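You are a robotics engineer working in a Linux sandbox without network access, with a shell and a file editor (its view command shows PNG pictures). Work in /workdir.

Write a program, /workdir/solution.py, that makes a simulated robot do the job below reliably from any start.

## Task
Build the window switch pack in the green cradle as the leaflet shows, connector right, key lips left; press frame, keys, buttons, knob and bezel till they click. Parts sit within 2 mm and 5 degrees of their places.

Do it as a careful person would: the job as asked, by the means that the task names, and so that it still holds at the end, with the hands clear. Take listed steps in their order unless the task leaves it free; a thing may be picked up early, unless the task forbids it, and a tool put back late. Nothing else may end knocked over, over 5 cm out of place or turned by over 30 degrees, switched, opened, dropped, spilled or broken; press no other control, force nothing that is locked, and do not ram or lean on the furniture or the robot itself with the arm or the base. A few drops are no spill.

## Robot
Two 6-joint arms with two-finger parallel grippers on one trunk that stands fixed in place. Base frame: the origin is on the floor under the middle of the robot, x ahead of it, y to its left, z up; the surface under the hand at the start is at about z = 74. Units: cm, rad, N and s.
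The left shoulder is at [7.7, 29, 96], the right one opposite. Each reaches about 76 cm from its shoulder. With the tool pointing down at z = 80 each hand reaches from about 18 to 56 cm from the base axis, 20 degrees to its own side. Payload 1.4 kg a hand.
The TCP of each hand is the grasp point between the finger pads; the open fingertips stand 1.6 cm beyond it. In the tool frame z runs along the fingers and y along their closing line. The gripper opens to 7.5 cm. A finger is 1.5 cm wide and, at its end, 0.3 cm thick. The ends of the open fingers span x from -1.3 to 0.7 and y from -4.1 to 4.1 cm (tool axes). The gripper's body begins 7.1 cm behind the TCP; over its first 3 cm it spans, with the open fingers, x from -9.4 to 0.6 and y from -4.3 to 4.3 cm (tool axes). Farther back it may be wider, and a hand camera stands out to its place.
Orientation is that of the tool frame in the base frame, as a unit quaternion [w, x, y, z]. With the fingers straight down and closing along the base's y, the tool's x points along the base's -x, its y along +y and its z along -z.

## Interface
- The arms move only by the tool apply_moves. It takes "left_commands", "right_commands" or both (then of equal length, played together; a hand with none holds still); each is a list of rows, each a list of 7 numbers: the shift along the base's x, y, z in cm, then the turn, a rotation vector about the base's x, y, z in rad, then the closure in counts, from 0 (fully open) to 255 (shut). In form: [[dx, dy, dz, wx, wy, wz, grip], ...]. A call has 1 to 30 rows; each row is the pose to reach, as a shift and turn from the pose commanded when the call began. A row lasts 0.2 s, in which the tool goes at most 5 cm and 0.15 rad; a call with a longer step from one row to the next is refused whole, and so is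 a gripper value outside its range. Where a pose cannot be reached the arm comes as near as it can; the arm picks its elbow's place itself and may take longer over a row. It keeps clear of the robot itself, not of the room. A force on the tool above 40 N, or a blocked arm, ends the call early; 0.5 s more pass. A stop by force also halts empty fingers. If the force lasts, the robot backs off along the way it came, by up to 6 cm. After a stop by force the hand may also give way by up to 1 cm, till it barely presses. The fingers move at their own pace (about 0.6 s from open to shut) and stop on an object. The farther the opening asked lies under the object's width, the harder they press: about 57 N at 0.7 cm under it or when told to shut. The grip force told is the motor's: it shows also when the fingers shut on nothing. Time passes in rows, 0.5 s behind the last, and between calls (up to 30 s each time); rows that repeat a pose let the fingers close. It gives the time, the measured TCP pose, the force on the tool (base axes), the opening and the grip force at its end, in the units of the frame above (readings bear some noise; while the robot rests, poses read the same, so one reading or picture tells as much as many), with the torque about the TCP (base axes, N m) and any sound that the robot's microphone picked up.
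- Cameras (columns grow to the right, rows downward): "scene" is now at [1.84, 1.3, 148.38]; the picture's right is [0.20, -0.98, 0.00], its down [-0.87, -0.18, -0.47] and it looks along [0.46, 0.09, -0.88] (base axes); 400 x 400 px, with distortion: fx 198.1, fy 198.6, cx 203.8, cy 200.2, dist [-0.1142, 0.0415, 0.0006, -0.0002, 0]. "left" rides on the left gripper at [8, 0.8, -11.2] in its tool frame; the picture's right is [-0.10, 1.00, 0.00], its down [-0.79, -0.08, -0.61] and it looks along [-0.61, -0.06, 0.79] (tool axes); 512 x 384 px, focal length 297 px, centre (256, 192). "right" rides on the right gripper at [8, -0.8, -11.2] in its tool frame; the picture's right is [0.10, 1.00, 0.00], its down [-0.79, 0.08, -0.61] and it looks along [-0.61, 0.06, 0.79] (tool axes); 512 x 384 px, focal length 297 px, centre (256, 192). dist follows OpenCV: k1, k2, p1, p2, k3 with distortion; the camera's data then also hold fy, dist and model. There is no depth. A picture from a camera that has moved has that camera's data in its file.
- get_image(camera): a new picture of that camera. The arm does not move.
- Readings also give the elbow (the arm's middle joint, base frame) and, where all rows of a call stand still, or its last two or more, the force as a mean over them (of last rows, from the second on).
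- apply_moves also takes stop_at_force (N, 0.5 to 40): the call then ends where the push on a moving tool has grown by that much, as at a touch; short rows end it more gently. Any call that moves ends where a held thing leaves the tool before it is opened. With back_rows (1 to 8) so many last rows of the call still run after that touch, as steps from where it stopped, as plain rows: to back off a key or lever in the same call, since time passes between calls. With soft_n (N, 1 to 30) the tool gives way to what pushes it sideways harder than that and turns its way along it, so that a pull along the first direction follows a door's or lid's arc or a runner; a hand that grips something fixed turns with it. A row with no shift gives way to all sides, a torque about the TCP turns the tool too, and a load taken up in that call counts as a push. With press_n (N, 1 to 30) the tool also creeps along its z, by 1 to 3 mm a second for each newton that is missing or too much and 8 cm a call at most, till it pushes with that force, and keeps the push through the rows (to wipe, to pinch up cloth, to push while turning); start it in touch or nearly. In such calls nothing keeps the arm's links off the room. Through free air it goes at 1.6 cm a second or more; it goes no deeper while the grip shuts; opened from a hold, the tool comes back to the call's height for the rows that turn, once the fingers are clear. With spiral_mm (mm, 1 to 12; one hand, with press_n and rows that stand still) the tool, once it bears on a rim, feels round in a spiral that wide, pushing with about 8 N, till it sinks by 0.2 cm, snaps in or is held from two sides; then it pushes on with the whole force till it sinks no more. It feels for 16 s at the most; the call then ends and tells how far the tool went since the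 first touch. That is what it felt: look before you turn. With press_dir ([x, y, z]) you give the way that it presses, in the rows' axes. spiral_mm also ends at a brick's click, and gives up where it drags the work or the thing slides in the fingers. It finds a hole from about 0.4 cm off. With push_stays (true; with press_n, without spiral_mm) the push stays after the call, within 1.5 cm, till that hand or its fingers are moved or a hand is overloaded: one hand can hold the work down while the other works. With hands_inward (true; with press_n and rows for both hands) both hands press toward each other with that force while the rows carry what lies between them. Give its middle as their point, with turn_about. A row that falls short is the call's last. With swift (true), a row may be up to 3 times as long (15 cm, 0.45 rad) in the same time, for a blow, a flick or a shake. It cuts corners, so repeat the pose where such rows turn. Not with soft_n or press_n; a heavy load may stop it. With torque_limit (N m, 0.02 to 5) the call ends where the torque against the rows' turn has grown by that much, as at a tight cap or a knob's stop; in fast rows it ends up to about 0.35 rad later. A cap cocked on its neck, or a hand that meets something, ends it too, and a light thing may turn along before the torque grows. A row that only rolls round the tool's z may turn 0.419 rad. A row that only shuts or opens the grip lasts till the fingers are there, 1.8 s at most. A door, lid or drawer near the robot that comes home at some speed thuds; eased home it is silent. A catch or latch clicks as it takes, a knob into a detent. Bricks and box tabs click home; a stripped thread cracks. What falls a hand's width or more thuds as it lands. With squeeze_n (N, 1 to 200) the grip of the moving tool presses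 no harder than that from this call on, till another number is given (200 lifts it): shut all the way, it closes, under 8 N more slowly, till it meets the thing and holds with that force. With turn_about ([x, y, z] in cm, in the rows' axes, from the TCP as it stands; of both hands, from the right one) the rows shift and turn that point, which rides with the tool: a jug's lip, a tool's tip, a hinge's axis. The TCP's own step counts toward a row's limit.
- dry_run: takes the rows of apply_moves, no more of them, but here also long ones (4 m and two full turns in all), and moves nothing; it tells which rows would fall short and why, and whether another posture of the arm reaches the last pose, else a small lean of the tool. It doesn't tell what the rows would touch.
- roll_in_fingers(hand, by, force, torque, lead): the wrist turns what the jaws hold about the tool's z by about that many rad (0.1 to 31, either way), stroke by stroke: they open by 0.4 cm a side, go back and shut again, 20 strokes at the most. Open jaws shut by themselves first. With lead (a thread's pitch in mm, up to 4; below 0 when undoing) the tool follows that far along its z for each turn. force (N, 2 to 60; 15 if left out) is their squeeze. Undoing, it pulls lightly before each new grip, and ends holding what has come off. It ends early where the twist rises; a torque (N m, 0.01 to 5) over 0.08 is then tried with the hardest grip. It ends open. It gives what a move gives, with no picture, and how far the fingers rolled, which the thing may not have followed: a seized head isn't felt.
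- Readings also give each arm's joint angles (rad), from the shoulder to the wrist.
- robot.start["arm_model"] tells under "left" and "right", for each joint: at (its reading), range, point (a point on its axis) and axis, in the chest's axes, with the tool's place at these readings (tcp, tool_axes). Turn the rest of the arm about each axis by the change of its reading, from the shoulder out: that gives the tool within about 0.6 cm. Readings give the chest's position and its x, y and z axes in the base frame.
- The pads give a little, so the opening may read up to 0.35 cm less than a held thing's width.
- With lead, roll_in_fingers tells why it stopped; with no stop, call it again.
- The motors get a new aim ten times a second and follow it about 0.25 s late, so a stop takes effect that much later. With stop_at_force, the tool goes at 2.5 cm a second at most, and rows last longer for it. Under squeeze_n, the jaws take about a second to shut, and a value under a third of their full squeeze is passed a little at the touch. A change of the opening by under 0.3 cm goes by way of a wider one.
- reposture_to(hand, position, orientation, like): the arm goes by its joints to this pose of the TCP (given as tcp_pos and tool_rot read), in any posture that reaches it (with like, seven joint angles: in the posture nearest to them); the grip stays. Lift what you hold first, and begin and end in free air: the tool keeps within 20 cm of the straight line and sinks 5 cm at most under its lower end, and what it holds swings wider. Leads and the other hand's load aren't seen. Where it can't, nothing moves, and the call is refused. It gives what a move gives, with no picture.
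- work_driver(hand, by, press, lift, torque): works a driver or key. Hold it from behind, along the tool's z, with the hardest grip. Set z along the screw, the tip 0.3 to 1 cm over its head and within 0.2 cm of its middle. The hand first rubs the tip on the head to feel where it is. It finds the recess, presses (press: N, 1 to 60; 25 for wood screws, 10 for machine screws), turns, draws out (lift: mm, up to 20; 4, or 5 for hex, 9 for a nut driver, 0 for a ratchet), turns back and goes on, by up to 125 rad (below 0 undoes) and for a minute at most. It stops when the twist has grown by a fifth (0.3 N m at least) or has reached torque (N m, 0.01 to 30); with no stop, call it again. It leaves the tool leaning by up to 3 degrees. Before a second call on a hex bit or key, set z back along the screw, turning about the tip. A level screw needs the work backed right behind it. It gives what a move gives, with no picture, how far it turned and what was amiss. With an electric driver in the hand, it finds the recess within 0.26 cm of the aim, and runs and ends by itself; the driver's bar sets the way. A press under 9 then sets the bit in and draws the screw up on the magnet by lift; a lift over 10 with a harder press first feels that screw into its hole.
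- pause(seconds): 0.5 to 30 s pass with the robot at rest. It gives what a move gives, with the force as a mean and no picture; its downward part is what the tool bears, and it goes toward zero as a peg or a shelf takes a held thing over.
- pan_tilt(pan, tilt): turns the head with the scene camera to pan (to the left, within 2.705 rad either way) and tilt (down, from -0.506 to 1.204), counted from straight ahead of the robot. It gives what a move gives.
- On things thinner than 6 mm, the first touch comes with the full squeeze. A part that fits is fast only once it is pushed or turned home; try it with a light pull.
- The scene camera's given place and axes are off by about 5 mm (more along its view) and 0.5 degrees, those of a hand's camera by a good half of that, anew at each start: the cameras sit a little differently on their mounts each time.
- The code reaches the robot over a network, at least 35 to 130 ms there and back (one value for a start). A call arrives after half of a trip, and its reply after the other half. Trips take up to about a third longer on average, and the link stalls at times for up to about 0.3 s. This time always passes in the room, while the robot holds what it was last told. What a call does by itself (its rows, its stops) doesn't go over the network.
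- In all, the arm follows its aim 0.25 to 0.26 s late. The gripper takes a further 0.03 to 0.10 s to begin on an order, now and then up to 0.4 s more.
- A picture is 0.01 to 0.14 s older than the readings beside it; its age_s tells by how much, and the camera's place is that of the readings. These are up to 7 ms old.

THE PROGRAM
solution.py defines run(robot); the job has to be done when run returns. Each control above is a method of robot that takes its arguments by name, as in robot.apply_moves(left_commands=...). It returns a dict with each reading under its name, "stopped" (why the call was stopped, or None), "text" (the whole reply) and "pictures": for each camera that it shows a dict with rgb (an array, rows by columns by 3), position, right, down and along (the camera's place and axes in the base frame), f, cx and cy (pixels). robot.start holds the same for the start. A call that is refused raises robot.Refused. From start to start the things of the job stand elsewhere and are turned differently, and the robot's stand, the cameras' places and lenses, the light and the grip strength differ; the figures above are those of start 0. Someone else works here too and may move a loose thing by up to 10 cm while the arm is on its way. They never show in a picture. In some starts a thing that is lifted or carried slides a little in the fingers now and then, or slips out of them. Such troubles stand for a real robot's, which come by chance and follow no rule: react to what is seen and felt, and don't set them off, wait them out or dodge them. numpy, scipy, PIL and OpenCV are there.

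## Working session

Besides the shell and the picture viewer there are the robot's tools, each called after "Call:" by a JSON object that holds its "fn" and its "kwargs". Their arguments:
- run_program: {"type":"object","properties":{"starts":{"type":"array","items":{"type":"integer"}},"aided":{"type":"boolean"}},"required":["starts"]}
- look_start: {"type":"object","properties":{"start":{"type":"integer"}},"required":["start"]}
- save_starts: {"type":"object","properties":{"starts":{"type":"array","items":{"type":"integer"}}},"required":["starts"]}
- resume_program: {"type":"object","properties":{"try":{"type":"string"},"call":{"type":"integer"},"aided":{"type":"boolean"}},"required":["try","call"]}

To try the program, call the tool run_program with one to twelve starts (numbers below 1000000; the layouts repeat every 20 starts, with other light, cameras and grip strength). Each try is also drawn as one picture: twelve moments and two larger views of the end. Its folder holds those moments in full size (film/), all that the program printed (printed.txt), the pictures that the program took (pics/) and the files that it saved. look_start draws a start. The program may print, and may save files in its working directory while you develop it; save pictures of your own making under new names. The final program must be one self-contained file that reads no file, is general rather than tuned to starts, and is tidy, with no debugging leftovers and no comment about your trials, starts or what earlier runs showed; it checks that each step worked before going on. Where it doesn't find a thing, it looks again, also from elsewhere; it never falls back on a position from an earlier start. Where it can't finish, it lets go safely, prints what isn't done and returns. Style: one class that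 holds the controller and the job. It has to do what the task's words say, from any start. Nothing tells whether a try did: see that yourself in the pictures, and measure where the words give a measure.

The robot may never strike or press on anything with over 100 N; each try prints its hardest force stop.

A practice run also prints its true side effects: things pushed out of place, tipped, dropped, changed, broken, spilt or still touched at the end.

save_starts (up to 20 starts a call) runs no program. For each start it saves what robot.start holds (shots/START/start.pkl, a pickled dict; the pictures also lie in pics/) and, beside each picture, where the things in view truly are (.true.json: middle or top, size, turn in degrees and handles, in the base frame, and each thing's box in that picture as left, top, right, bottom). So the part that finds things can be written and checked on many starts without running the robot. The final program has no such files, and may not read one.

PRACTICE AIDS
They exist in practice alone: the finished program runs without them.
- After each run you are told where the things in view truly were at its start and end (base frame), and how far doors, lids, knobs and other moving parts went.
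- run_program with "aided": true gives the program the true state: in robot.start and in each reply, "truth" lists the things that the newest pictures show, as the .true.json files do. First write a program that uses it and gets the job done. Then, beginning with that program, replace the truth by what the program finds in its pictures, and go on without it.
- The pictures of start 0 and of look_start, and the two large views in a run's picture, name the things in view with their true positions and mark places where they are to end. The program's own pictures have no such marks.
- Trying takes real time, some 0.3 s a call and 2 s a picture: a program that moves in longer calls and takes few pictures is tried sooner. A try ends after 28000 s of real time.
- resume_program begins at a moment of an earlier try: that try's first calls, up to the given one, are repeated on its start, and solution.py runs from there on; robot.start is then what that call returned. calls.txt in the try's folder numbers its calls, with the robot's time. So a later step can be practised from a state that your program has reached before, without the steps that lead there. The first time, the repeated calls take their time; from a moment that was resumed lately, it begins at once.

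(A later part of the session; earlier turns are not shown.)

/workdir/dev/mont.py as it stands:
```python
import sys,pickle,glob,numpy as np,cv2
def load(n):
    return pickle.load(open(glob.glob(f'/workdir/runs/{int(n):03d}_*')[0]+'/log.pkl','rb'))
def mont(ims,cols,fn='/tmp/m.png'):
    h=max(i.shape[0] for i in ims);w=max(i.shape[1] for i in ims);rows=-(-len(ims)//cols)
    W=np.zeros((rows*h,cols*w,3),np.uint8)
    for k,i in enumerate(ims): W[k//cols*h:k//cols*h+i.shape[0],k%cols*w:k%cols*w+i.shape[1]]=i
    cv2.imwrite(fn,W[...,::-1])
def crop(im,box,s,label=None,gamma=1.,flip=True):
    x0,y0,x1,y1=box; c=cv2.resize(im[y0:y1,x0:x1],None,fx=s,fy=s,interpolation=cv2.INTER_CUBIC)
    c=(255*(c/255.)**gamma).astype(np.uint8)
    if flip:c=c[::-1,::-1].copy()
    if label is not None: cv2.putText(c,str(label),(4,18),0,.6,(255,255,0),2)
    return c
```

```bash
cd /workdir/dev && cat src/g_see.py
```

```text
    # ------------------------------------------------------------------------------------------------------ seeing

    def overview(self):
        """A picture from the scene camera, and the pixels in it that the arms may hide."""
        view = picture_view(self.robot.get_image(camera="scene")["pictures"]["scene"])
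        return view, np.any([shadowed(view, *self.outline(arm, self.tool(arm))) for arm in self.arms], 0)

    def find_bench(self, choice):
        """Finds the cradle, the mat and the leaflet with the scene camera, which turns if they are not in view.

        choice tells how many of the likeliest places for the cradle have proved wrong.
        """
        for arm in self.arms:
            self.withdraw(arm)
        pan, tilt = self.robot.start["head pan, tilt"]
        for turn in (0, 0.6, -0.6):
            if turn:
                self.note(self.robot.pan_tilt(pan=pan + turn, tilt=tilt))
            view, hidden = self.overview()
            mat = mat_coloured(view.soft) & (view.soft[..., 2] > 90)
            pixels = np.argwhere(ndimage.binary_opening(mat, np.ones((5, 5))))[:, ::-1]
            if len(pixels) < 800:
                continue
            within = cv2.fillConvexPoly(np.zeros(mat.shape, np.uint8), cv2.convexHull(pixels.astype(np.int32)), 1) > 0
            middle = np.median(on_plane(view, pixels, TABLE), 0)
            for _, place in flat_candidates(view, ["cradle"], middle, 40, hidden & ~mat | ~within)[choice:]:
                facing_away = place[:2, 1] @ place[:2, 3] < 0
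                self.bench = node(pose((*place[:2, 3], TABLE), (0, 0, heading(place) + np.pi * facing_away)))
                self.cradle = node(pose((0, 0, PLATE)), self.bench, SHAPES["cradle"], kind="cradle", step=None)
                self.mat, bounds = surroundings(view, self.bench, hidden & ~mat)
                self.things, self.room, self.sightings = [self.cradle], self.room[:1] + bounds, []
                self.promise = self.nearness(self.bench.local[:3, 3], 30)
                self.clutter, self.bare = np.full(self.promise.shape, 0.1), np.zeros(self.promise.shape, bool)
                self.survey(view, hidden)
                return self.calibrate()
        raise Setback("the cradle is not in view")

    def survey(self, view, hidden):
        """Notes where the scene camera shows something on the mat that is not known."""
        level = np.log(view.soft + 20)
        tint = level - level.mean(2, keepdims=True) * 0.75
        mat = cv2.erode(mat_coloured(view.soft).astype(np.float32), np.ones((3, 3)))[..., None]
        usual = cv2.GaussianBlur(tint * mat, (0, 0), 7) / (cv2.GaussianBlur(mat, (0, 0), 7)[..., None] + 1e-6)
        view.usable = view.usable * ~hidden
        self.chart(view, np.clip(norm(tint - usual) * 8 - 1, 0, 1) * ~silhouettes(view, self.things, 4), 150)

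    def chart(self, view, surprise, reach):
        """Notes for the cells of the mat in view whether they are bare, and whether something unknown lies there."""
        points = self.cells()[:, :, None] + [(x, y, 0) for x, y in itertools.product(np.linspace(-0.8, 0.8, 5), repeat=2)]
        pixels, depth = project(view, points)
        usable = sample(view.usable, pixels) * (depth > 5) * (depth < reach)
        odd = np.clip(10 * (sample(np.float32(surprise), pixels) * usable).mean(2) - 0.3, 0, 1)
        whole = usable.min(2) > 0.5
        self.clutter = np.where(whole, odd, np.maximum(self.clutter, odd))
        self.bare[whole] = (sample(tones(view.soft)[..., 0], pixels).mean(2) - odd)[whole] > 0.93

    def calibration_slopes(self, arm, joints):
        """The hand's pose, and how it changes on the bench with each arm's zero and stand errors and the bench's place."""
        tool, slopes = arm.stand @ chain(arm.links, joints)[0], np.zeros((6, 25))

        def rigid(pivot):
            return np.block([[np.eye(3), np.cross(np.eye(3), tool[:3, 3] - pivot).T], [np.zeros((3, 3)), np.eye(3)]])

        first = 11 * (arm is self.arms[1])
        slopes[:, first:first + 11] = np.c_[jacobian(arm.links, joints, tool[:3, 3]), rigid(arm.links.base)[:, :5]]
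        slopes[:, 22:] = -rigid(self.bench.local[:3, 3])[:, [0, 1, 5]]
        return tool, np.kron(np.eye(2), tool[:3, :3].T) @ slopes

    def calibrate(self):
        """Fits the arms' errors and the bench's place to the hand poses that the pictures have shown."""
        stiffness = np.array([0.01, 0.015, 0.02, 0.04, 0.04, 0.04, 0.3, 0.3, 0.3, 0.012, 0.012] * 2 + [1.2, 1.2, 0.04]) ** -2
        for _ in range(3):
            state = np.r_[*(np.r_[arm.zero, arm.stand_error] for arm in self.arms),
                          (self.bench.local - self.bench.prior)[:2, 3], offset(self.bench.prior, self.bench.local)[5]]
            information, pull = np.diag(stiffness), -stiffness * state
            for arm, joints, seen, certainty in self.sightings[:16] + self.sightings[16:][-50:]:
                tool, slopes = self.calibration_slopes(arm, joints + arm.zero)
                miss = offset(tool, self.bench.local @ seen)
                if len(self.sightings) > 10:
                    certainty = certainty / (1 + miss @ certainty @ miss / 30)
                information += slopes.T @ certainty @ slopes
                pull += slopes.T @ certainty @ miss
            self.doubt = np.linalg.inv(information)
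            step = self.doubt @ pull
            for arm, change in zip(self.arms, (step[:11], step[11:22])):
                arm.zero, arm.stand_error = arm.zero + change[:6], arm.stand_error + change[6:]
                arm.stand = pose(arm.links.base + arm.stand_error[:3], (*arm.stand_error[3:], 0)) @ pose(-arm.links.base)
            self.bench.local = pose((*step[22:24], 0)) @ self.bench.local @ pose(turn=(0, 0, step[24]))

    def hand_nodes(self, arm):
        """The hand as a node that pictures may correct, with its fingers, its palm and what it holds."""
        arm.trim = np.eye(4)
        slopes = self.calibration_slopes(arm, arm.joints)[1]
        arm.hand = node(self.tool(arm), sigma=np.sqrt(np.diag(slopes @ self.doubt @ slopes.T) + HAND_SIGMA ** 2))
        gap = arm.gap if arm.held else arm.opening
        arm.fingers = [node(pose((0, side * gap / 2, 0)), arm.hand, shape) for side, shape in zip(BOTH, FINGERS)]
        if arm.held:
            arm.held.parent = arm.hand
        return arm.fingers + [node(np.eye(4), arm.hand, PALM)]

    def picture(self, arm):
        """A picture from the hand's camera. Its place tells the joints' readings, which may still have changed."""
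        view = picture_view(self.robot.get_image(camera=arm.name)["pictures"][arm.name], arm.gains)
        arm.gains, arm.joints = view.gains, solve_joints(arm.links, view.local @ inverse(arm.mount.prior))[0]
        view.usable[288:] = 0
        return view

    def attach(self, arm, view):
        """Puts the view on the hand, and masks the fingers, the other arm, the robot's chest and the leaflet."""
        if len(arm.views) < 4 and not arm.held and arm.opening > 2:
            self.fit_mount(arm, view)
        view.parent, view.local = arm.hand, arm.mount.local
        other = self.other(arm)
        view.usable = view.usable * ~silhouettes(view, arm.fingers + other.fingers, 2)
        view.usable *= ~shadowed(view, *arm_spheres(other.links, self.tool(other), other.joints), self.room[:2])

    def relocate(self, thing, views, scene):
        """Fits a thing that may have moved from several starts, and keeps what agrees best with all the views."""
        origin, sigma, best = thing.local, thing.sigma, (-1,)
        starts = [(np.eye(4), (3, 2)), (np.eye(4), (10, 4, 2))]
        for own in (view for view in views if view.parent is thing.parent):
            tip, camera = moved(inverse(origin), [FINGERTIP, own.local[:3, 3]])
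            starts[1:1] = [(pose(unit(camera - tip) * shift), (3, 2)) for shift in (0.25, -0.25, 0.5, -0.5) * (len(views) - 1)]
            starts += [(pose(tip, origin[1, :3] * turn) @ pose(-tip), (10, 4, 2)) for turn in (0.12, -0.12, 0.3, -0.3)]
        for k, (change, reaches) in enumerate(starts):
            thing.local = thing.prior = origin @ change
            result = fit([(view, thing) for view in views], [thing], scene, reaches)
            weights = np.minimum(result.count, 20)
            score = result.share @ weights / (weights.sum() + 1) - 0.05 * (k > 0) - 0.05 * (reaches[0] > 6)
            best = (score, thing.local, thing.prior, thing.sigma) if score > best[0] else best
            if best[0] > (0.6 if result.count.sum() > 120 else 0.8):
                break
            thing.sigma = np.maximum(sigma, thing.play)
        _, thing.local, thing.prior, thing.sigma = best

    def fit_mount(self, arm, view):
        """Finds how the camera sits on the hand, from the fingers in its first pictures."""
        fingers = [node(finger.local, shape=finger.shape) for finger in arm.fingers]
        arm.views.append((Record(**{**vars(view), "local": np.eye(4), "parent": arm.mount}), fingers))
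        fit([(arm.views[-1][0], finger) for finger in fingers], [arm.mount], fingers, (14, 5, 3) if len(arm.views) == 1 else (3,))
        for reach in (2, 1.5):
            found = [probes(old, finger, pair) for old, pair in arm.views for finger in pair]
            adjust([match(probe, reach) for probe in found if probe], [arm.mount], 0.3 + 0.4 * reach)

    def look(self, arms, focus=()):
        """Takes a picture with each arm's camera and corrects the hands and the things in view by them.

        Each thing that was compared gets, as its share, how much of its outline was found.
        """
        views = [self.picture(arm) for arm in arms]
        scene = self.things + [part for arm in self.arms for part in self.hand_nodes(arm)]
        pairs = []
        for arm, view in zip(arms, views):
            self.attach(arm, view)
            view.scene = scene
            pairs += [(view, thing) for thing in self.landmarks(view, focus)]
            self.register(arm, [pair for pair in pairs if pair[0] is view and among(self.bench, lineage(pair[1]))], scene)
        free = [thing for thing in self.things if thing.sigma is not None and any(thing is pair[1] for pair in pairs)]
        for thing in free:
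            thing.before = thing.prior = thing.local
            if max(thing.sigma[:3]) > 0.12 or among(thing, [arm.held for arm in arms]):
                self.relocate(thing, [view for view, other in pairs if other is thing], scene)
        free = [arm.hand for arm in arms] + free
        result = fit(pairs, free, scene, (3, 1.5, 1.5))
        for thing in self.things:
            mine = [k for k, pair in enumerate(pairs) if pair[1] is thing]
            thing.count = result.count[mine].sum()
            thing.share = result.share[mine] @ result.count[mine] / max(thing.count, 1)
        self.learn(arms, free, result.information)
        return views

    def register(self, arm, pairs, scene):
        """Places the hand roughly by the things on the bench, searching wider while they do not agree."""
        hand, sigma = arm.hand, arm.hand.sigma
        best = (0.3, hand.local, sigma)
        for widening in (1, 4):
            hand.local, hand.sigma = hand.prior, widening * sigma
            vague = 300 * (norm(hand.sigma[:3]) / 25 + norm(hand.sigma[3:]))
            result = fit(pairs, [hand], scene, (min(2.5 * vague, 60),) * int(vague > 4) + (12, 5) * int(vague > 10) + (4, 2))
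            share = result.share @ result.count / (result.count.sum() + 20 * widening) - 0.02 * widening
            best = (share, hand.local, hand.sigma) if share > best[0] else best
            if share > 0.6 or result.count.sum() < 100:
                break
        _, hand.local, hand.sigma = best

    def landmarks(self, view, focus):
        """The things that a picture shows best, and those of special interest."""
        sizes = []
        for thing in self.things:
            pixels, depth = project(view, moved(world(thing), thing.shape.mids[::3]))
            visible = sample(view.usable, pixels) * (depth > 2) * (depth < 45)
            sizes.append(visible.sum() / max(depth.mean(), 10) ** 2 + among(thing, focus))
        return [self.things[k] for k in np.argsort(sizes)[::-1][:9] if sizes[k] > 0.008]

    def learn(self, arms, free, information):
        """Keeps what a fit has shown: how sure the things' places are now, and where the hands truly were."""
        prior = np.concatenate([np.square(item.sigma) for item in free]) ** -1
        doubt = np.linalg.inv(information + np.diag(prior))
        for thing, sigma in list(zip(free, np.sqrt(np.diag(doubt)).reshape(-1, 6)))[len(arms):]:
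            if thing.share > (0.5 if thing.lit else 0.3):
                least = np.repeat([1, 1 / norm(thing.shape.high)], 3) * (0.1 if self.is_loose(thing) else 0.03)
                thing.sigma = np.minimum(thing.sigma, np.maximum(1.5 * sigma, least))
            else:
                thing.local = thing.before
        seen = [inverse(self.bench.local) @ arm.hand.local for arm in self.arms]
        for k, arm in enumerate(arms):
            own = slice(6 * k, 6 * k + 6)
            gained = (np.linalg.inv(doubt[own, own]) - np.diag(prior[own])) / 3
            certainty = gained @ np.linalg.inv(np.eye(6) + np.diag(HAND_SIGMA ** 2) @ gained)
            joints = arm.joints + FLEX * weight_torques(arm.links, arm.joints) - BACKLASH * arm.lead
            if all(old[0] is not arm or np.abs(old[1] - joints).max() > 0.08 for old in self.sightings[-6:]):
                self.sightings.append((arm, joints, seen[arm is self.arms[1]], certainty))
        self.calibrate()
        for arm, local in zip(self.arms, seen):
            arm.hand.local = self.bench.local @ local
            if among(arm, arms):
                arm.trim = inverse(self.tool(arm)) @ arm.hand.local

    def missing(self):
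        kinds = STANDS + [step.kind for step in STEPS]
        for thing in self.built + [thing for thing in self.things if not among(thing, self.built)]:
            if thing.kind in kinds:
                kinds.remove(thing.kind)
        return kinds

    def take_stock(self, view):
        """Forgets the things that the picture does not show where they were, and looks for those not known."""
        gone = [thing for thing in self.things if thing.share < 0.4 and thing.count >= 14 and self.is_loose(thing)
                or thing.share < 0.3 and thing.count >= 60 and thing.kind in STANDS]
        for thing in gone:
            self.forget(thing)
        view.scene = [thing for thing in view.scene if not among(thing, gone)]
        self.spot_large(view, LONG + STANDS[:1])
        self.spot_large(view, STANDS[1:])
        self.chart(view, self.spot_small(view), 45)

    def is_loose(self, thing):
        return thing.step is None and thing.parent is self.bench and thing.kind not in STANDS + ["cradle"]

    def new_thing(self, kind, place, sigma=None):
        return node(inverse(self.bench.local) @ place, self.bench, SHAPES[kind], sigma, kind=kind, step=None, share=0, count=0, play=0)

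    def refine(self, view, thing, reaches):
        result = fit([(view, thing)], [thing], view.scene, reaches)
        thing.share, thing.count = result.share[0], result.count[0]
        return thing

    def spot_large(self, view, kinds):
        if not set(kinds) & set(self.missing()):
            return
        hidden = silhouettes(view, [thing for thing in self.things if thing.kind not in STANDS + ["cradle"] * (kinds[0] in LONG)
                                    or thing.kind in STANDS and kinds[0] in STANDS])
        middle, found = on_plane(view, np.array([256.0, 130]), TABLE), []
        for kind, place in flat_candidates(view, [kind for kind in kinds if kind in self.missing()], middle, 30, hidden):
            sight = place[:3, 3] - world(view)[:3, 3]
            for height, rise, lean in [(0, 0.012, 0.002), (1.15, 0.15, 0.004), (0.6, 0.5, 0.08)][:1 if kind in STANDS else 3]:
                top = place[:3, 3] + sight / sight[2] * (height + 0.6 * SHAPES[kind].high[2] - 1.2)
                start = pose((*top[:2], TABLE + height), place[:3, :3])
                thing = self.refine(view, self.new_thing(kind, start, leeway(start, 1, 0.1, rise, lean)), (12, 5, 4, 3))
                if thing.share > 0.45:
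                    self.turn_right_way(view, thing)
                    found.append(self.refine(view, thing, (4, 3, 1.5)))
                if not 0.25 < thing.share < 0.9:
                    break
        for thing in sorted(found, key=lambda thing: -thing.share):
            taken = any(norm(world(old)[:2, 3] - world(thing)[:2, 3]) < 2.5 for old in self.things if old.kind in kinds)
            plausible = thing.share > 0.7 and thing.count > 45 and self.on_mat(world(thing)[:3, 3], -1)
            if plausible and thing.kind in self.missing() and not taken:
                thing.sigma = leeway(thing.local, 0.2, 0.02, *[0.2, 0.03] * (thing.kind in LONG))
                self.things.append(thing)
                view.scene.append(thing)

    def turn_right_way(self, view, thing):
        """Turns a nearly symmetric thing by half a turn if the picture says so; returns how clearly (cm2) it speaks."""
        twin = node(thing.local @ pose(turn=(0, 0, np.pi)), thing.parent, thing.shape)
        fits = colour_fits(view, view.usable, [thing, twin], moved(world(thing), (0, 0, thing.shape.high[2] / 2)))
        if fits[1][0] > fits[0][0] + 0.03:
            thing.local = thing.prior = twin.local
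        return abs(fits[1][0] - fits[0][0])

    def spot_small(self, view):
        """Adds the small parts that the picture shows; returns what is still unexplained in it."""
        surprise = surprises(view, view.scene)
        for kinds, pixel, radius in colour_patches(view, surprise):
            middle = on_plane(view, pixel, TABLE + 0.8)
            distance = norm(middle - world(view)[:3, 3])
            column, row = pixel.astype(int)
            plausible = (0.4 if len(kinds) > 1 else 0.2) < radius * distance / view.focal < 1.8
            if plausible and distance < 42 and self.on_mat(middle, -2) and surprise[row - 1:row + 2, column - 1:column + 2].any():
                thing = self.identify(view, surprise, kinds, middle)
                if thing:
                    self.things.append(thing)
                    view.scene.append(thing)
                    surprise = surprise * ~silhouettes(view, [thing], 2)
        return surprise

    def on_mat(self, points, margin):
        """Whether points lie over the mat and in front of the leaflet."""
        beyond = np.abs(moved(inverse(self.bench.local), points)[..., :2] - self.mat.mean(0)) - np.ptp(self.mat, axis=0) / 2
        at_leaflet = moved(inverse(world(self.room[1])), points)
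        return (beyond.max(-1) < -margin) & ((at_leaflet[..., 1] < -margin) | (np.abs(at_leaflet[..., 0]) > 21.5 + margin))

    def identify(self, view, surprise, kinds, middle):
        """The small part, and the way it lies, that explains the picture best around a point; None if none does."""
        best = None
        for tumbled in (False, True):
            guesses = [self.new_thing(kind, resting(kind, rotation((0, 0, yaw)) @ lie, (*middle[:2], TABLE)))
                       for kind in kinds for lie, period in LIES[kind.split()[-1]][tumbled:None if tumbled else 1]
                       for yaw in np.radians(np.arange(0, period, 15))]
            fits = colour_fits(view, surprise, guesses, middle, 8)
            for thing, (gain, right_tone, shift) in sorted(zip(guesses, fits), key=lambda pair: -pair[1][0])[:2 + 2 * len(kinds)]:
                place = pose(shift) @ world(thing)
                whole = sample(view.usable, project(view, moved(place, box_corners(thing.shape)))[0]).mean()
                if whole < 0.8 or right_tone < 0.6:
                    continue
                thing = self.refine(view, self.new_thing(thing.kind, place, leeway(place, 0.25, 0.2)), (3, 2, 1.5))
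                centre = moved(world(thing), (thing.shape.low + thing.shape.high) / 2)
                (gain, thing.error, _), = colour_fits(view, surprise, [thing], centre)
                thing.merit = gain * (0.5 + thing.share) * (0.85 if tumbled else 1)
                if thing.share > 0.7 and thing.count >= 12 and gain > 0.25 and distance_to(self.things, centre) > 0.25:
                    best = thing if best is None or thing.merit > best.merit else best
            if best and best.share > 0.88:
                break
        return best

    def view_point(self, point, distance=30, pixel=(256, 85), arms=None, avoid=None):
        """Brings a hand's camera over a point, looking down as steeply as it can, and returns that arm.

        avoid collects the directions that the point has been seen from; a new one is preferred.
        """
        options = []
        for arm in arms or [arm for arm in self.arms if not arm.held]:
            tools, sights, cost = self.vantages(arm, point, distance, pixel)
            if len(tools):
                cost += 2 * np.arccos(sights[:, 2]) + 0.5 * (self.separation(arm, tools) < 0)
                for sight in avoid or []:
                    cost += 2 * np.exp(-(norm(sights - sight) / 0.4) ** 2)
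                options.append((cost.min(), arm, tools[cost.argmin()], sights[cost.argmin()]))
        if not options:
            return None
        _, arm, tool, sight = min(options, key=lambda option: option[0])
        if avoid is not None:
            avoid.append(sight)
        centres, radii = self.outline(self.other(arm), self.tool(self.other(arm)))
        if (norm(np.cross(centres - point, sight)) - radii).min() < 0.45 * distance:
            self.withdraw(self.other(arm))
        arm.opening = (6, 3, 5, 4, NARROW)[len(arm.views)]
        self.travel(arm, tool)
        return arm

    def calibrate_arms(self):
        """Shows the cradle to each hand's camera from several sides."""
        for arm in sorted(self.arms, key=lambda arm: norm(arm.links.base - self.bench.local[:3, 3])):
            sights, good = [], 0
            for distance, pixel in [(24, (256, 85)), (19, (256, 85)), (27, (95, 120)), (27, (417, 120))] * 2:
                if good < 4 and self.view_point(world(self.cradle)[:3, 3], distance, pixel, [arm], sights):
                    kept = len(self.sightings)
                    view, = self.look([arm], [self.cradle])
                    if self.cradle.share > 0.45:
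                        good += 1
                        self.take_stock(view)
                    else:
                        del self.sightings[kept:]
                        self.calibrate()
            if good < 2:
                raise Setback(f"the {arm.name} hand's camera does not find the cradle")

    def search(self, done, views=16):
        """Looks over the mat until done() holds, each time where something unknown is likeliest to lie."""
        sights = []
        for k in range(views):
            if done():
                break
            if k % 4 == 0:
                for arm in self.arms[:k]:
                    self.withdraw(arm)
                self.survey(*self.overview())
            cells = self.cells()
            interest = ndimage.gaussian_filter(self.clutter * self.on_mat(cells, 1.5) + 0.002, 1.5, mode="constant")
            point = cells.reshape(-1, 3)[(np.sqrt(interest) * self.promise).argmax()]
            self.promise *= 1 - 0.7 * self.nearness(point, 7)
            arm = self.view_point(point, avoid=sights)
            del sights[:-2]
            if arm:
                self.take_stock(*self.look([arm]))
        return done()

    def nearness(self, point, radius):
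        """For each cell of the mat: 1 near the point, falling to 0 beyond the radius."""
        return self.on_mat(self.cells(), 0) / (1 + (norm((self.cells() - point)[..., :2]) / radius) ** 4)

    def cells(self):
        """A grid of points over the mat."""
        x, y = np.meshgrid(*(np.arange(low + 1, high, 2) for low, high in self.mat.T))
        return moved(self.bench.local, np.stack([x, y, np.ones_like(x)], -1))

    def forget(self, thing):
        """Drops a thing from the map; the next search begins around where it was."""
        near = self.nearness(world(thing)[:3, 3], 11)
        self.promise, self.clutter = np.maximum(self.promise, 1.5 * near), np.maximum(self.clutter, 0.1 * near)
        self.things = self.besides(thing)
```

```bash
cd /workdir/dev && cat src/i_job.py; cat tap.py e13.py
```

```text
    # ---------------------------------------------------------------------------------------------------- handling

    def set_fingers(self, arm, opening):
        """Opens or shuts the fingers while friction holds the arm where it is."""
        arm.opening = opening
        self.send(arm, [arm.joints + 0.3 * arm.lead * self.friction(arm, arm.joints)] * 5)

    def aiming(self, arm, target, point, side, turn, lean):
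        """The way a point of the hand goes per cm of height when the shoulder alone lifts it, and a measure for settle
        that tells how far from the target the hand would come down that way.
        """
        way = jacobian(arm.links, self.readings_for(arm, target), moved(target, point))[:3, 1]
        measure = np.diag([1 / side, 1 / side, 0, 1 / lean, 1 / lean, 1 / turn])
        measure[:2, 2] = -way[:2] / way[2] / side
        return way / way[2], measure

    def sink(self, arm, point, height, tries=1):
        """Lowers a point of the hand to a height by the shoulder alone, which leaves the other joints where they are."""
        for _ in range(tries):
            place, shoulder = moved(self.tool(arm), point), np.eye(6)[1]
            depth = place[2] - height
            if depth < 0.1:
                break
            arm.lead[1] = 1
            start = arm.joints + arm.lead * self.friction(arm, arm.joints) * (0.5, 1, 0, 0.25, 0.5, 0.5)
            turn = -depth / jacobian(arm.links, arm.joints, place)[2, 1]
            self.send(arm, [start + shoulder * (arm.drag[0] / 2 + turn * part) for part in [*eased(depth / 0.15), 1]])

    def press(self, arm, target, point, force):
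        """Moves straight to the target, bears down with a point of the hand and eases off; all joints give way evenly.

        Returns how far the point has stayed above its target.
        """
        tools = line_between(self.tool(arm), target, 0.2)
        loads = np.r_[np.zeros(len(tools)), np.linspace(0, force, 2 + int(force / 3))[1:], force]
        aims, last = [], arm.joints
        for tool, load in zip([*tools, *[target] * len(loads)], loads):
            joints = self.readings_for(arm, tool)
            lever = jacobian(arm.links, joints, moved(tool, point))[2]
            arm.lead, last = np.clip(arm.lead + (joints - last) / 0.002, -1, 1), joints
            aims.append(joints + arm.lead * self.friction(arm, joints) * (0.5, 1, 1, 1, 0.5, 0.5) - lever * load / STIFFNESS)
        self.send(arm, aims)
        self.send(arm, [(aims[-1] + arm.joints) / 2, arm.joints])
        return (moved(self.tool(arm), point) - moved(target, point))[2]

    def lift_off(self, arm, height):
        self.glide(arm, raised(self.tool(arm), height), 0.7)

    def inspect(self, plan):
        """Brings the open hand over a part and looks at it from there; tells whether it lies as the plan assumes."""
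        arm, thing, planned = plan.arm, plan.thing, world(plan.thing)
        arm.opening, _ = self.finger_room(planned @ plan.grip, plan.width, self.besides(thing))
        self.travel(arm, raised(planned @ plan.grip, 2.6))
        thing.sigma = np.maximum(thing.sigma, leeway(thing.local, 0.3, 0.05))
        view, = self.look([arm], [thing])
        if thing.kind in LONG and thing.share > 0.5:
            self.turn_right_way(view, thing)
        self.take_stock(view)
        if among(thing, self.things) and thing.share < 0.5:
            self.forget(thing)
        change = offset(planned, world(thing))
        return among(thing, self.things) and norm(change[:3]) < 1.2 and norm(change[3:]) < 0.3

    def pick(self, plan):
        """Takes the part that the hand is over, and lifts it."""
        arm, thing = plan.arm, plan.thing
        target = world(thing) @ plan.grip
        self.failures.append((arm, target))
        opening, room = self.finger_room(target, plan.width, self.besides(thing))
        top = moved(world(thing), box_corners(thing.shape))[:, 2].max()
        above = np.clip(top + 0.3 - moved(target, finger_points(0))[:, 2].min(), 0.6, 1.4)
        way, measure = self.aiming(arm, target, FINGERTIP, np.clip(0.4 * room, 0.07, 0.2), 0.04, 0.05)
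        arm.opening = opening
        for hover in (raised(target, above), pose(0.15 * way) @ target):
            self.glide(arm, hover)
            self.settle(arm, hover, FINGERTIP, measure, 3)
        self.sink(arm, FINGERTIP, moved(target, FINGERTIP)[2], 3)
        self.set_fingers(arm, 0)
        if not self.grips(arm, plan.width):
            self.set_fingers(arm, opening)
            self.lift_off(arm, 3)
            raise Setback(f"the fingers have not caught the {thing.kind}")
        self.take_hold(arm, plan)
        self.lift_off(arm, 1.5)
        beneath = self.room[0].shape.high[0] + 1 - moved(self.tool(arm) @ thing.local, box_corners(thing.shape))[:, 0].min()
        if beneath > 0:
            self.glide(arm, pose((beneath, 0, 0)) @ self.tool(arm))
        self.check_hold(arm, [arm])
        self.failures.pop()

    def grips(self, arm, width):
        return abs(arm.gap + 0.1 - width) < 0.35

    def take_hold(self, arm, plan):
        """Hangs the part on the hand, squared and centred by the fingers."""
        thing, meant = plan.thing, inverse(plan.grip)
        found = inverse(self.tool(arm)) @ world(thing) @ plan.grip
        shift = moved(found, FINGERTIP) * (1, 0, 1)
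        thing.local = pose(shift, rotvec(found[:3, :3]) * (0, 1, 0)) @ pose(-FINGERTIP) @ meant
        squeezed = np.abs(thing.local[1, :3]) > 0.9
        thing.play = np.r_[np.where(squeezed, 0.03, 0.15), np.where(squeezed, 0.05, 0.015)]
        thing.parent, thing.lit, thing.width, arm.held = arm.hand, thing.kind in LONG, plan.width, thing

    def check_hold(self, arm, arms, focus=(), looseness=1.0):
        """Measures how the part sits in the fingers."""
        thing = arm.held
        thing.sigma = thing.play * looseness
        if self.grips(arm, thing.width):
            self.look(arms, [thing, *focus])
        if not self.grips(arm, thing.width) or thing.share < 0.3 and thing.count > 10:
            raise Setback(f"the {thing.kind} has slipped")

    def let_go(self, arm):
        """Opens the fingers as far as there is room and lifts the hand; the part belongs to the bench again."""
        thing, arm.held = arm.held, None
        thing.parent, thing.local = self.bench, inverse(self.bench.local) @ self.tool(arm) @ thing.local
        thing.lit, thing.play = True, 0
        self.set_fingers(arm, self.finger_room(self.tool(arm), thing.width, self.besides(thing))[0])
        self.lift_off(arm, 3)

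    def put_down(self, arm, rest):
        """Puts the held part down for a new grip."""
        thing = arm.held
        target = rest @ inverse(thing.local)
        self.travel(arm, raised(target, 1.5))
        self.check_hold(arm, [arm], looseness=0.3)
        corners = moved(thing.local, box_corners(thing.shape))
        ground = moved(rest, box_corners(thing.shape))[:, 2].min()
        self.glide(arm, raised(target, ground + 0.1 - moved(target, corners)[:, 2].min()), 0.3)
        self.sink(arm, corners[moved(self.tool(arm), corners)[:, 2].argmin()], ground - 0.15)
        self.let_go(arm)
        thing.local = inverse(self.bench.local) @ pose((*world(thing)[:2, 3], rest[2, 3]), rest[:3, :3])
        thing.sigma = leeway(thing.local, 0.3, 0.08)
        self.take_stock(*self.look([arm], [thing]))

    def fetch(self, step):
        """Gets a part for the step into a hand, held so that it can be built in. Returns that arm."""
        def candidates():
            return [thing for thing in self.things if self.is_loose(thing) and thing.kind == step.kind]

        for _ in range(8):
            if not self.search(candidates):
                raise Setback(f"no {step.kind} is to be seen")
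            plans = [plan for plan in (self.plan(thing, step) for thing in candidates()) if plan]
            if not plans:
                for thing in candidates():
                    self.forget(thing)
                raise Setback(f"the {step.kind} is out of reach")
            plan = min(plans, key=lambda plan: plan.cost)
            if self.inspect(plan):
                self.pick(plan)
                if plan.rest is None:
                    return plan.arm
                self.put_down(plan.arm, plan.rest)
        raise Setback(f"no good grip on the {step.kind}")

    # ---------------------------------------------------------------------------------------------------- building

    def watch(self, worker, point):
        """Brings the other hand's camera to where it sees a point under the worker's hand from the side."""
        arm, tool = self.other(worker), self.tool(worker)
        tools, sights, cost = self.vantages(arm, point, 20, (256, 105), 15000)
        here = self.tool(arm)
        eye = here @ arm.mount.local
        pixel, depth = project(Record(focal=297, centre=np.array([256, 192])), point, eye)
        if depth > 0 and (np.abs(pixel - (256, 100)) < (190, 55)).all():
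            tools, sights = np.concatenate([tools, [here]]), np.vstack([sights, unit(eye[:3, 3] - point)])
            cost = np.r_[cost, 8 * np.log(norm(eye[:3, 3] - point) / 20) ** 2 - 0.3]
        centres, radii = self.outline(worker, raised(tool, -1.5))
        along = np.clip(sights @ (centres - point).T, 0, 25)
        blocked = (radii - norm(point + sights[:, None] * along[..., None] - centres))[:, radii > 1.7].max(1)
        room = np.minimum(self.separation(arm, tools, -2.5), self.separation(arm, tools, 2))
        own_sight = unit(moved(tool, worker.mount.local[:3, 3]) - point)
        cost = (cost + np.maximum(1 - room, 0) + np.maximum(blocked + 1, 0) + 3 * (sights @ own_sight) ** 4
                + 8 * np.maximum(0.5 - sights[:, 2], 0))
        for vantage in tools[np.argsort(cost)[:15]]:
            if np.array_equal(vantage, here) and arm.opening == NARROW:
                return
            if self.is_clear(arm, self.best_route(arm, vantage)):
                arm.opening = NARROW
                return self.travel(arm, vantage, insist=True)

    def seated_tool(self, arm, step, height=0.0):
        """The hand's pose in which the held part is so high over its place."""
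        return raised(self.seat(step), height) @ inverse(arm.held.local)

    def align(self, arm, step, scatter):
        """Brings the held part just over its place by what both cameras show, and lowers it until it should be caught.

        After a miss, scatter (cm) makes it aim a little differently.
        """
        thing, guides = arm.held, [self.cradle, self.base_of(step)]
        aside = pose((*self.random.normal(0, scatter, 2), 0))
        self.watch(arm, self.seat(step)[:3, 3] + (0, 0, step.entry))
        self.check_hold(arm, self.arms, guides)
        if self.reach(arm, self.seated_tool(arm, step))[1] < 0:
            raise Setback(f"the {thing.kind} has turned in the fingers")
        way, measure = self.aiming(arm, self.seated_tool(arm, step, step.entry), thing.local[:3, 3], 0.05,
                                   *((0.009, 0.03) if step.kind in LONG else (0.04, 0.07)))
        for round_number in range(6):
            hover, point = aside @ pose(0.35 * way) @ self.seated_tool(arm, step, step.entry), thing.local[:3, 3]
            miss = moved(hover, point) - moved(self.tool(arm), point)
            if round_number and self.settle(arm, hover, point, measure, 0) < 1.1 + 0.15 * round_number:
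                break
            if miss[2] > 0.3:
                self.lift_off(arm, miss[2] + 0.7)
            if norm(miss) > 0.5 or miss[2] > 0.3:
                self.glide(arm, hover, 0.3)
            self.settle(arm, hover, point, measure, 4)
            self.check_hold(arm, self.arms, guides, 0.3)
        self.sink(arm, thing.local[:3, 3], self.seat(step)[2, 3] + step.entry - 0.2)

    def insert(self, arm, step):
        """Sets the held part into its place, presses it till it clicks if it is to, and lets it go."""
        self.travel(arm, self.seated_tool(arm, step, step.entry + 1.8))
        for attempt in range(4):
            self.align(arm, step, 0.03 * attempt)
            for force in (1, 5, 10, 16):
                high = self.press(arm, self.seated_tool(arm, step), arm.held.local[:3, 3], force)
                entered = high < 0.65 * step.entry
                if self.has_clicked(step) if step.clicks else entered:
                    return self.let_go(arm)
                if force > 1 and not entered:
                    break
            if entered:
                return self.let_go(arm)
            self.lift_off(arm, step.entry + 1.5 - min(high, step.entry))
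        raise Setback(f"the {step.kind} does not go in")

    def has_clicked(self, step):
        """Whether a click has been heard for each part that needs one, up to this step, and none has popped out since."""
        return self.snaps - self.pops >= sum(thing.step.clicks for thing in self.built) + step.clicks

    def tap(self, thing, spot, force):
        """Presses on a spot of a part with the shut fingers."""
        spot = moved(world(thing), spot)
        yaws, pitches = (a.ravel() for a in np.meshgrid(np.radians(np.arange(0, 360, 10)), np.radians(np.arange(0, 46, 5))))
        tips = np.c_[0.4 * np.minimum(pitches / 0.3, 1), 0 * yaws, 0 * yaws + FINGER_END]
        tools = np.array([pose(spot - turn @ tip, turn) for turn, tip in zip(tool_turn(yaws, pitches), tips)])
        points = carried(tools, finger_points(0))
        room = np.where(points[..., 2] > spot[2] + 0.5, distance_to(self.things, points), 1).min(1)
        costs = np.array([self.posture_costs(arm, tools) + 4 * np.maximum(0.5 - room, 0) for arm in self.arms])
        if np.isinf(costs.min()):
            raise Setback(f"no finger reaches the {thing.kind}")
        side, k = np.unravel_index(costs.argmin(), costs.shape)
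        arm, hover = self.arms[side], raised(tools[k], 0.6)
        arm.opening = 0
        self.travel(arm, raised(hover, 1.6))
        self.look([arm], [self.cradle])
        self.glide(arm, hover)
        self.settle(arm, hover, tips[k], np.diag([7, 7, 0, 10, 10, 10]), 3)
        self.press(arm, raised(tools[k], -0.1), tips[k], force)
        self.lift_off(arm, 3)

    def seat_error(self, thing, step):
        """Looks at a part that should be in its place; returns how far from it its corners are, or None if it is not seen."""
        seat = self.seat(step)
        thing.local, thing.sigma = inverse(self.bench.local) @ seat, np.array([0.13, 0.13, 0.3, 0.05, 0.04, 0.03])
        self.look(self.arms, [thing, self.cradle])
        corners = box_corners(thing.shape)
        return moved(inverse(seat) @ world(thing), corners) - corners if thing.share > 0.5 else None

    def secure(self, thing, step):
        """Makes sure that a part which was let go at its place is home, and presses it there if it is not."""
        def is_home():
            return self.has_clicked(step) if step.clicks else error[:, 2].mean() < 0.2 and error[:, 2].max() < 0.35

        if step.clicks and self.has_clicked(step):
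            return
        spots = PRESS_SPOTS[step.kind.split()[-1]]
        for force, spot in [*itertools.product((10, 20) if step.clicks else (3,), spots), (0, None)]:
            error = self.seat_error(thing, step)
            if error is None or norm(error[:, :2]).mean() > 0.3:
                break
            if force and not is_home():
                self.tap(thing, spot, force)
            if is_home():
                return
        raise Setback(f"the {step.kind} is not home")

    def record(self, thing, step):
        """Makes a part that is home a piece of the pack, and drops what it covers from the map."""
        base, seat = self.base_of(step), self.seat(step)
        guides = any(later.base == step.kind for later in STEPS)
        thing.parent, thing.local, thing.step = base, inverse(world(base)) @ seat, step
        thing.sigma = np.array([0.03, 0.03, 0.01, 0.001, 0.001, 0.004]) if guides else None
        covered = [old for old in self.built if old.kind in ("board", "pad") and step.kind == "frame"
                   or old.kind == "pusher" and norm(old.step.seat[:2, 3] - step.seat[:2, 3]) < 0.1]
        self.things = [other for other in self.besides(thing) if not among(other, covered)] + [thing]
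        self.built.append(thing)

    def recover(self):
        """Empties the hands after a setback."""
        self.note(self.robot.pause(seconds=0.5))
        for arm in self.arms:
            thing = arm.held
            if thing and self.grips(arm, thing.width):
                rests = self.rests_for(thing)
                cost = self.posture_costs(arm, rests @ inverse(thing.local)) + 0.03 * norm(rests[:, :3, 3] - self.tool(arm)[:3, 3])
                self.put_down(arm, rests[cost.argmin()])
            elif thing:
                self.hand_nodes(arm)
                self.forget(thing)
                arm.held = None

    def get_ready(self):
        for choice in (0, 1, 0, 2):
            try:
                self.find_bench(choice)
                return self.calibrate_arms()
            except Setback as setback:
                print(f"Looking again: {setback}.")
        raise Setback("the cradle was not found")

    def build_in(self, step):
        for attempt in range(8):
            try:
                if attempt:
                    self.recover()
                arm = self.fetch(step)
                thing = arm.held
                self.insert(arm, step)
                self.secure(thing, step)
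                return self.record(thing, step)
            except (Setback, self.robot.Refused) as setback:
                print(f"Trying again: {setback}.")
        raise Setback(f"the {step.kind} could not be built in")

    def build(self):
        try:
            self.get_ready()
            for step in STEPS:
                self.build_in(step)
            print("The switch pack is built.")
        except (Setback, self.robot.Refused) as setback:
            print(f"Giving up: {setback}. Not done: {', '.join(step.kind for step in STEPS[len(self.built):])}.")
            with contextlib.suppress(Setback, self.robot.Refused):
                self.recover()
        for arm in self.arms:
            with contextlib.suppress(Setback, self.robot.Refused):
                self.withdraw(arm)


# ======== DEV HARNESS
import pickle, time, traceback, re, os
LOG=open('log.txt','w')
np.set_printoptions(precision=2,suppress=True,linewidth=220)
def L(*a): print(*a,file=LOG,flush=True)
USUAL=re.compile(r"(left|right)_(tcp_pos|tool_rot|ft_force|mean force|torque|finger_gap|grip_force|joint angles|elbow)|stopped|text|time|chest|head pan|pictures|taken|truth|(left|right) joints allow")
class Tap:
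    def __init__(s,robot):
        s.r=robot; s.start=robot.start; s.Refused=robot.Refused; s.n=0; s.f=open('calls.pkl','wb'); pickle.dump(('start',{},dict(robot.start)),s.f); s.t=0; s.odd=[]
    def mark(s,tag,**kw): pickle.dump(('mark',dict(kw,tag=tag),None),s.f); s.f.flush()
    def __getattr__(s,name):
        def call(**kw):
            s.n+=1
            out=getattr(s.r,name)(**kw); o=dict(out)
            o['pictures']={c:{**p,'rgb':None} for c,p in (out.get('pictures') or {}).items()}; o['n']=s.n
            pickle.dump((name,kw,o),s.f); s.f.flush(); s.t=out.get('time',s.t)
            if out.get('truth'): s.truth=out['truth']
            odd={k:v for k,v in out.items() if not USUAL.match(k)}
            if out.get('stopped'): odd['stopped']=out['stopped']
            if odd and not (name=='dry_run' and not any('short' in k for k in odd)): L('   !',s.n,name,str(odd)[:300]); s.odd.append(odd)
            return out
        return call
NAMES={'dark grey housing':'housing','green circuit board':'board','silicone key pad':'pad','white guide frame':'frame','grey trim bezel':'bezel','orange pusher':'pusher','silver window key':'silver key','black window key':'black key','red push button':'red button','green push button':'green button','blue push button':'blue button','black mirror knob':'knob'}
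def mm(a,b): return (offset(a,b)*[10,10,10,57.3,57.3,57.3]).round(1)
def desc(t): return f"{t.kind}@{t.local[:3,3].round(1)}{np.degrees(heading(t.local)):.0f}/{np.degrees(np.arccos(np.clip(t.local[2,2],-1,1))):.0f} s{t.share:.2f}x{t.count:.0f}"
class Dev(SwitchPackBuilder):
    def snapshot(s,tag,views):
        s.robot.mark(tag,n=s.robot.n,cams=[world(v) for v in views],bench=s.bench.local,mat=s.mat,leaflet=s.room[1].local,things=[dict(kind=t.kind,pose=world(t),share=t.share,count=t.count,sigma=t.sigma,held=t.parent is not s.bench,built=t.step is not None) for t in s.things],
            arms=[dict(hand=a.hand.local,mount=a.mount.local,gap=a.gap if a.held else a.opening,zero=a.zero,joints=a.joints,lead=a.lead,opening=a.opening) for a in s.arms])
    def look(s,arms,focus=()):
        t=time.process_time(); v=super().look(arms,focus); s.snapshot('look',v)
        L(f' look#{s.robot.n} t={s.robot.t} cpu={time.process_time()-t:.1f}',*[f'{a.name[0]}{mm(np.eye(4),a.trim)}' for a in arms],' '.join(f"{'*'*among(t,focus)}{t.kind[:3]}{t.share:.2f}" for t in s.things if t.count and (among(t,focus) or t.share<.6)),*[f'held{mm(a.held.prior,a.held.local)}' for a in arms if a.held]); return v
    def plan(s,t,st):
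        p=super().plan(t,st); L('plan',desc(t),p and (p.arm.name,round(-np.degrees(np.arcsin((world(t)@p.grip)[2,0]))),round(float(p.cost),1),p.rest is not None)); return p
    def settle(s,arm,target,point,m,tries=8):
        n=s.robot.n;e=lambda:((moved(s.tool(arm),point)-moved(target,point))*10).round(1);a=e();r=super().settle(arm,target,point,m,tries);L(f'   settle#{n}',a,*([s.robot.n-n,e()] if s.robot.n>n else []),round(r,1));return r
    def rel(s,arm,step): return mm(s.seat(step),s.tool(arm)@arm.held.local)
    def take_stock(s,view):
        t=time.process_time(); old=list(s.things); super().take_stock(view); s.snapshot('stock',[view])
        for x in old:
            if not among(x,s.things): L('   - lost',desc(x))
        for x in s.things:
            if not among(x,old): L('   + new',desc(x),f"e{getattr(x,'error',0):.2f} m{getattr(x,'merit',0):.2f}")
        if time.process_time()-t>.2: L(f'   stock cpu={time.process_time()-t:.1f}')
import builtins
def print(*a,**k):
    if 'file' in k: return builtins.print(*a,**k)
    L('PRINT',*a)
class Dev2(Dev):
    def tr(s,th):
        c=[x for x in getattr(s.robot,'__dict__').get('truth',[]) if NAMES.get(x['name'])==th.kind]
        if c: x=min(c,key=lambda x:norm(x['centre']-world(th)[:3,3]));return x['centre'],x['yaw'],x['tilt'],x['foot_top_z']
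    def build_in(s,step): L('=====',step.kind,s.robot.n,s.robot.t);s.step=step;return super().build_in(step)
    def align(s,arm,step,sc): super().align(arm,step,sc);L('sunk',s.robot.n,s.rel(arm,step))
    def press(s,arm,T,p,f): r=super().press(arm,T,p,f);L('press',f,s.robot.n,((moved(s.tool(arm),p)-moved(T,p))@s.bench.local[:3,:3]*10).round(1));return r
    def take_hold(s,arm,plan): super().take_hold(arm,plan);L('gap',s.robot.n,arm.gap,plan.width,mm(inverse(plan.grip),arm.held.local))
    def seat_error(s,th,st): e=super().seat_error(th,st);L('seat',mm(s.seat(st),world(th)),round(th.share,2),s.tr(th));return e
    def tap(s,th,spot,f): L('TAP',th.kind,spot,f);return super().tap(th,spot,f)
    def view_point(s,p,*a,**k): r=super().view_point(p,*a,**k);L('  view',moved(inverse(s.bench.local),p)[:2].round(),r and r.name);return r
    def survey(s,v,h): super().survey(v,h);s.robot.mark('survey',n=s.robot.n,clutter=s.clutter,promise=s.promise,bare=s.bare)
def run(robot):
    t=Tap(robot); b=Dev2(t)
    try: b.build();builtins.print(len(b.built),b.snaps,b.pops)
    except Exception: L(traceback.format_exc()); builtins.print('EXC',len(b.built))
```

```bash
cd /workdir/dev && cat ed.py lib.py show.py; ls; ls ../runs | tail -8
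```

```text
"tiny source editing helpers: put(file,text) replaces top-level defs / methods by name; sub(file,a,b)"
import re,glob
def path(f): return glob.glob(f'/workdir/dev/src/{f}*.py')[0] if len(f)==1 else f
def span(s,name,ind):
    m=re.search(rf'^{ind}def {name}\(',s,re.M)
    if not m: return None
    e=re.search(rf'\n\n+(?= {{0,{len(ind)}}}\S)',s[m.start():])
    return m.start(),(m.start()+e.start() if e else len(s.rstrip('\n')))
def put(f,text):
    p=path(f);s=open(p).read();text=text.strip('\n');ind=re.match(' *',text).group();last=None
    for d in re.split(rf'\n\n+(?={ind}def )',text):
        name=re.match(r' *def (\w+)',d).group(1);sp=span(s,name,ind);gap='\n\n' if ind else '\n\n\n'
        if sp: s=s[:sp[0]]+d+s[sp[1]:]
        elif last: e=span(s,last,ind)[1]; s=s[:e]+gap+d+s[e:]
        else: s=s.rstrip('\n')+gap+d+'\n'
        last=name
    open(p,'w').write(s)
def drop(f,*names):
    p=path(f);s=open(p).read()
    for n in names:
        a,b=span(s,n,'') or span(s,n,'    '); s=s[:a].rstrip('\n')+s[b:]
    open(p,'w').write(s)
def sub(f,a,b):
    p=path(f);s=open(p).read();assert s.count(a)==1,(a,s.count(a));open(p,'w').write(s.replace(a,b))
import glob,pickle,sys,time,json,os
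os.environ['OMP_NUM_THREADS']=os.environ['OPENBLAS_NUM_THREADS']='1'
SRC=''.join(open(f).read() for f in sorted(glob.glob('/workdir/dev/src/*.py')));open('/tmp/all.py','w').write(SRC)
exec(compile(SRC,'/tmp/all.py','exec'))
from mont import mont,crop
np.set_printoptions(precision=2,suppress=True,linewidth=190)
def rundir(n,s=None): return sorted(glob.glob(f'/workdir/runs/{int(n):03d}_start'+('*' if s is None else str(s))))[0]
def u8(im,gamma=1): return np.clip(255*(np.maximum(im,0)/255)**gamma,0,255).astype(np.uint8)
def draw(view,found,s=2,box=None,gamma=.7,flip=True):
    im=cv2.resize(u8(view.image,gamma),None,fx=s,fy=s,interpolation=cv2.INTER_CUBIC); allp=[]
    for p in found:
        if not p or p.view is not view: continue
        px=project(view,moved(world(p.thing),p.points))[0]; allp.append(px)
        for a,d,m,w in zip(px,p.along,p.miss,p.score):
            c=(0,255,0) if abs(m)<.5 and w>.5 else (255,255,0) if abs(m)<1 and w>.5 else (255,0,0)
            cv2.line(im,tuple((((a-d*.25+.5)*s-.5)*16).astype(int)),tuple((((a+d*.25+.5)*s-.5)*16).astype(int)),c,1,cv2.LINE_AA,4)
    if box=='auto':
        P=np.vstack(allp); box=np.r_[np.maximum(P.min(0)-10,0),P.max(0)+10].astype(int)
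    if box is not None: im=im[int(box[1]*s):int(box[3]*s),int(box[0]*s):int(box[2]*s)]
    return im[::-1,::-1].copy() if flip else im
def calls(d,pics=True):
    f=open(d+'/calls.pkl','rb');out=[];files=sorted(glob.glob(d+'/pics/*.png'),key=lambda x:int(os.path.basename(x).split('_')[0]))[3:]
    while True:
        try: c=pickle.load(f)
        except Exception: return out
        if c[0]=='get_image':
            for cam,p in c[2]['pictures'].items():
                p['file']=files.pop(0); assert cam in p['file']
                if pics: p['rgb']=cv2.imread(p['file'])[...,::-1]
        out.append(c)
def state(run,s,n):
    "builder with arms' readings after call n, and things of the last look"
    C=calls(rundir(run,s),False)
    class R: start=C[0][2]
    b=SwitchPackBuilder(R);b.C=C
    for c in C[1:]:
        if c[0]=='mark': b.m=c[1]
        elif c[0]!='dry_run':
            if c[2]['n']>n: b.next=c;break
            if c[0]!='get_image': b.note(c[2])
    return b
def looks(run,s,pick=lambda m:True):
    "yields (mark, views, things, scene) with the logged poses"
    C=calls(rundir(run,s),False);gains={}
    for i,c in enumerate(C):
        if c[0]=='mark' and c[1]['tag']=='look' and pick(c[1]):
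            m=c[1];things=[node(t['pose'],shape=SHAPES[t['kind']],kind=t['kind'],t=t) for t in m['things']];F=[];P=[]
            for t in things: t.lit=not t.t['held'] or t.kind in LONG
            for a in m['arms']:
                h=node(a['hand']);F+=[node(pose((0,sd*a['gap']/2,0)),h,f,kind='finger') for sd,f in zip(BOTH,FINGERS)];P.append(node(np.eye(4),h,PALM,kind='palm'))
            V=[]
            for g,cam in zip([x for x in C[max(i-6,0):i] if x[0]=='get_image'][-len(m['cams']):],m['cams']):
                (name,p),=g[2]['pictures'].items();v=picture_view({**p,'rgb':cv2.imread(p['file'])[...,::-1]},gains.get(name));gains[name]=v.gains
                v.local=v.prior=cam;v.usable[288:]=0;v.usable*=~silhouettes(v,F,2);v.name=name;v.cam=(run,s,name);v.truth=g[2].get('truth');V.append(v)
            yield m,V,things,things+F+P
"show.py run start call[:kind[:zoom]] ... : crops of the pictures of those looks, around the named (or held) thing; suffix + overlays edges"
from lib import *
C=calls(rundir(sys.argv[1],sys.argv[2]),False);ims=[];S=int(os.environ.get('S',380))
for a in sys.argv[3:]:
    ov=a.endswith('+');a=a.rstrip('+').split(':');i=[i for i,c in enumerate(C) if c[0]=='mark' and c[1]['tag']=='look' and c[1]['n']>=int(a[0])][0];m=C[i][1]
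    th=[t for t in m['things'] if (t['kind'].startswith(a[1]) if len(a)>1 and a[1] else t['held'])];th=min(th,key=lambda t:norm(t['pose'][:3,3]-m['bench'][:3,3])-99*t['held']) if th else None
    for c,cam in zip(C[i-len(m['cams']):i],m['cams']):
        p=list(c[2]['pictures'].values())[0];im=cv2.imread(p['file']);v=Record(focal=p['f'],centre=np.array([255.5,191.5]))
        if th:
            sh=SHAPES[th['kind']];px,d=project(v,moved(th['pose'],(sh.low+sh.high)/2),cam);r=(float(a[2]) if len(a)>2 else norm(sh.high-sh.low)*.5+.8)*297/d
        else: px,r=np.array([256,192.]),256
        if th and (d<0 or not(0<px[0]<512 and 0<px[1]<384)): continue
        k=S/2/r;M=np.array([[-k,0,S/2+k*px[0]],[0,-k,S/2+k*px[1]]]);o=u8(cv2.warpAffine(im,M,(S,S),flags=cv2.INTER_CUBIC).astype(float),float(os.environ.get('G',.75)))
        if ov:
            v.local=cam;v.parent=None;v.usable=np.ones((384,512),np.float32);sc=[node(t['pose'],shape=SHAPES[t['kind']]) for t in m['things']]
            for t in sc:
                q=probes(v,t,sc)
                for x,dd in zip(q.pixel,q.along) if q else []: cv2.line(o,*[tuple(((M@np.r_[x+s*dd*.22,1])*16).astype(int)) for s in(1,-1)],(0,0,255),1,cv2.LINE_AA,4)
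        cv2.putText(o,str(m['n']),(3,15),0,.5,(0,255,255));ims.append(o)
w=min(len(ims),1560//S);ims+=[0*ims[0]]*(-len(ims)%w);cv2.imwrite('/tmp/m.png',np.vstack([np.hstack(ims[i:i+w]) for i in range(0,len(ims),w)]))
bak
base0.py
base1.py
bundle.py
e1.py
e10.py
e11.py
e12.py
e13.py
e2.py
e3.py
e4.py
e5.py
e6.py
e7.py
e8.py
e9.py
ed.py
fake.py
fing.py
fr.py
fr2.py
k1.pkl
k1.py
k10.py
k11.py
k12.py
k13.py
k2.py
k3.py
k4.pkl
k4.py
k5.pkl
k5.py
k5a.pkl
k6.py
k7.py
k8.py
k9.py
kin0.py
lib.py
m1.py
m2.py
m3.py
m4.py
meas.py
models.py
mont.py
obs.pkl
pl.py
pt.py
rect0.py
replay.py
show.py
src
t.py
t1.py
t2.py
tap.py
012_start6
012_start8
013_start0
014_start10
015_start0
015_start1
015_start10
015_start4
```

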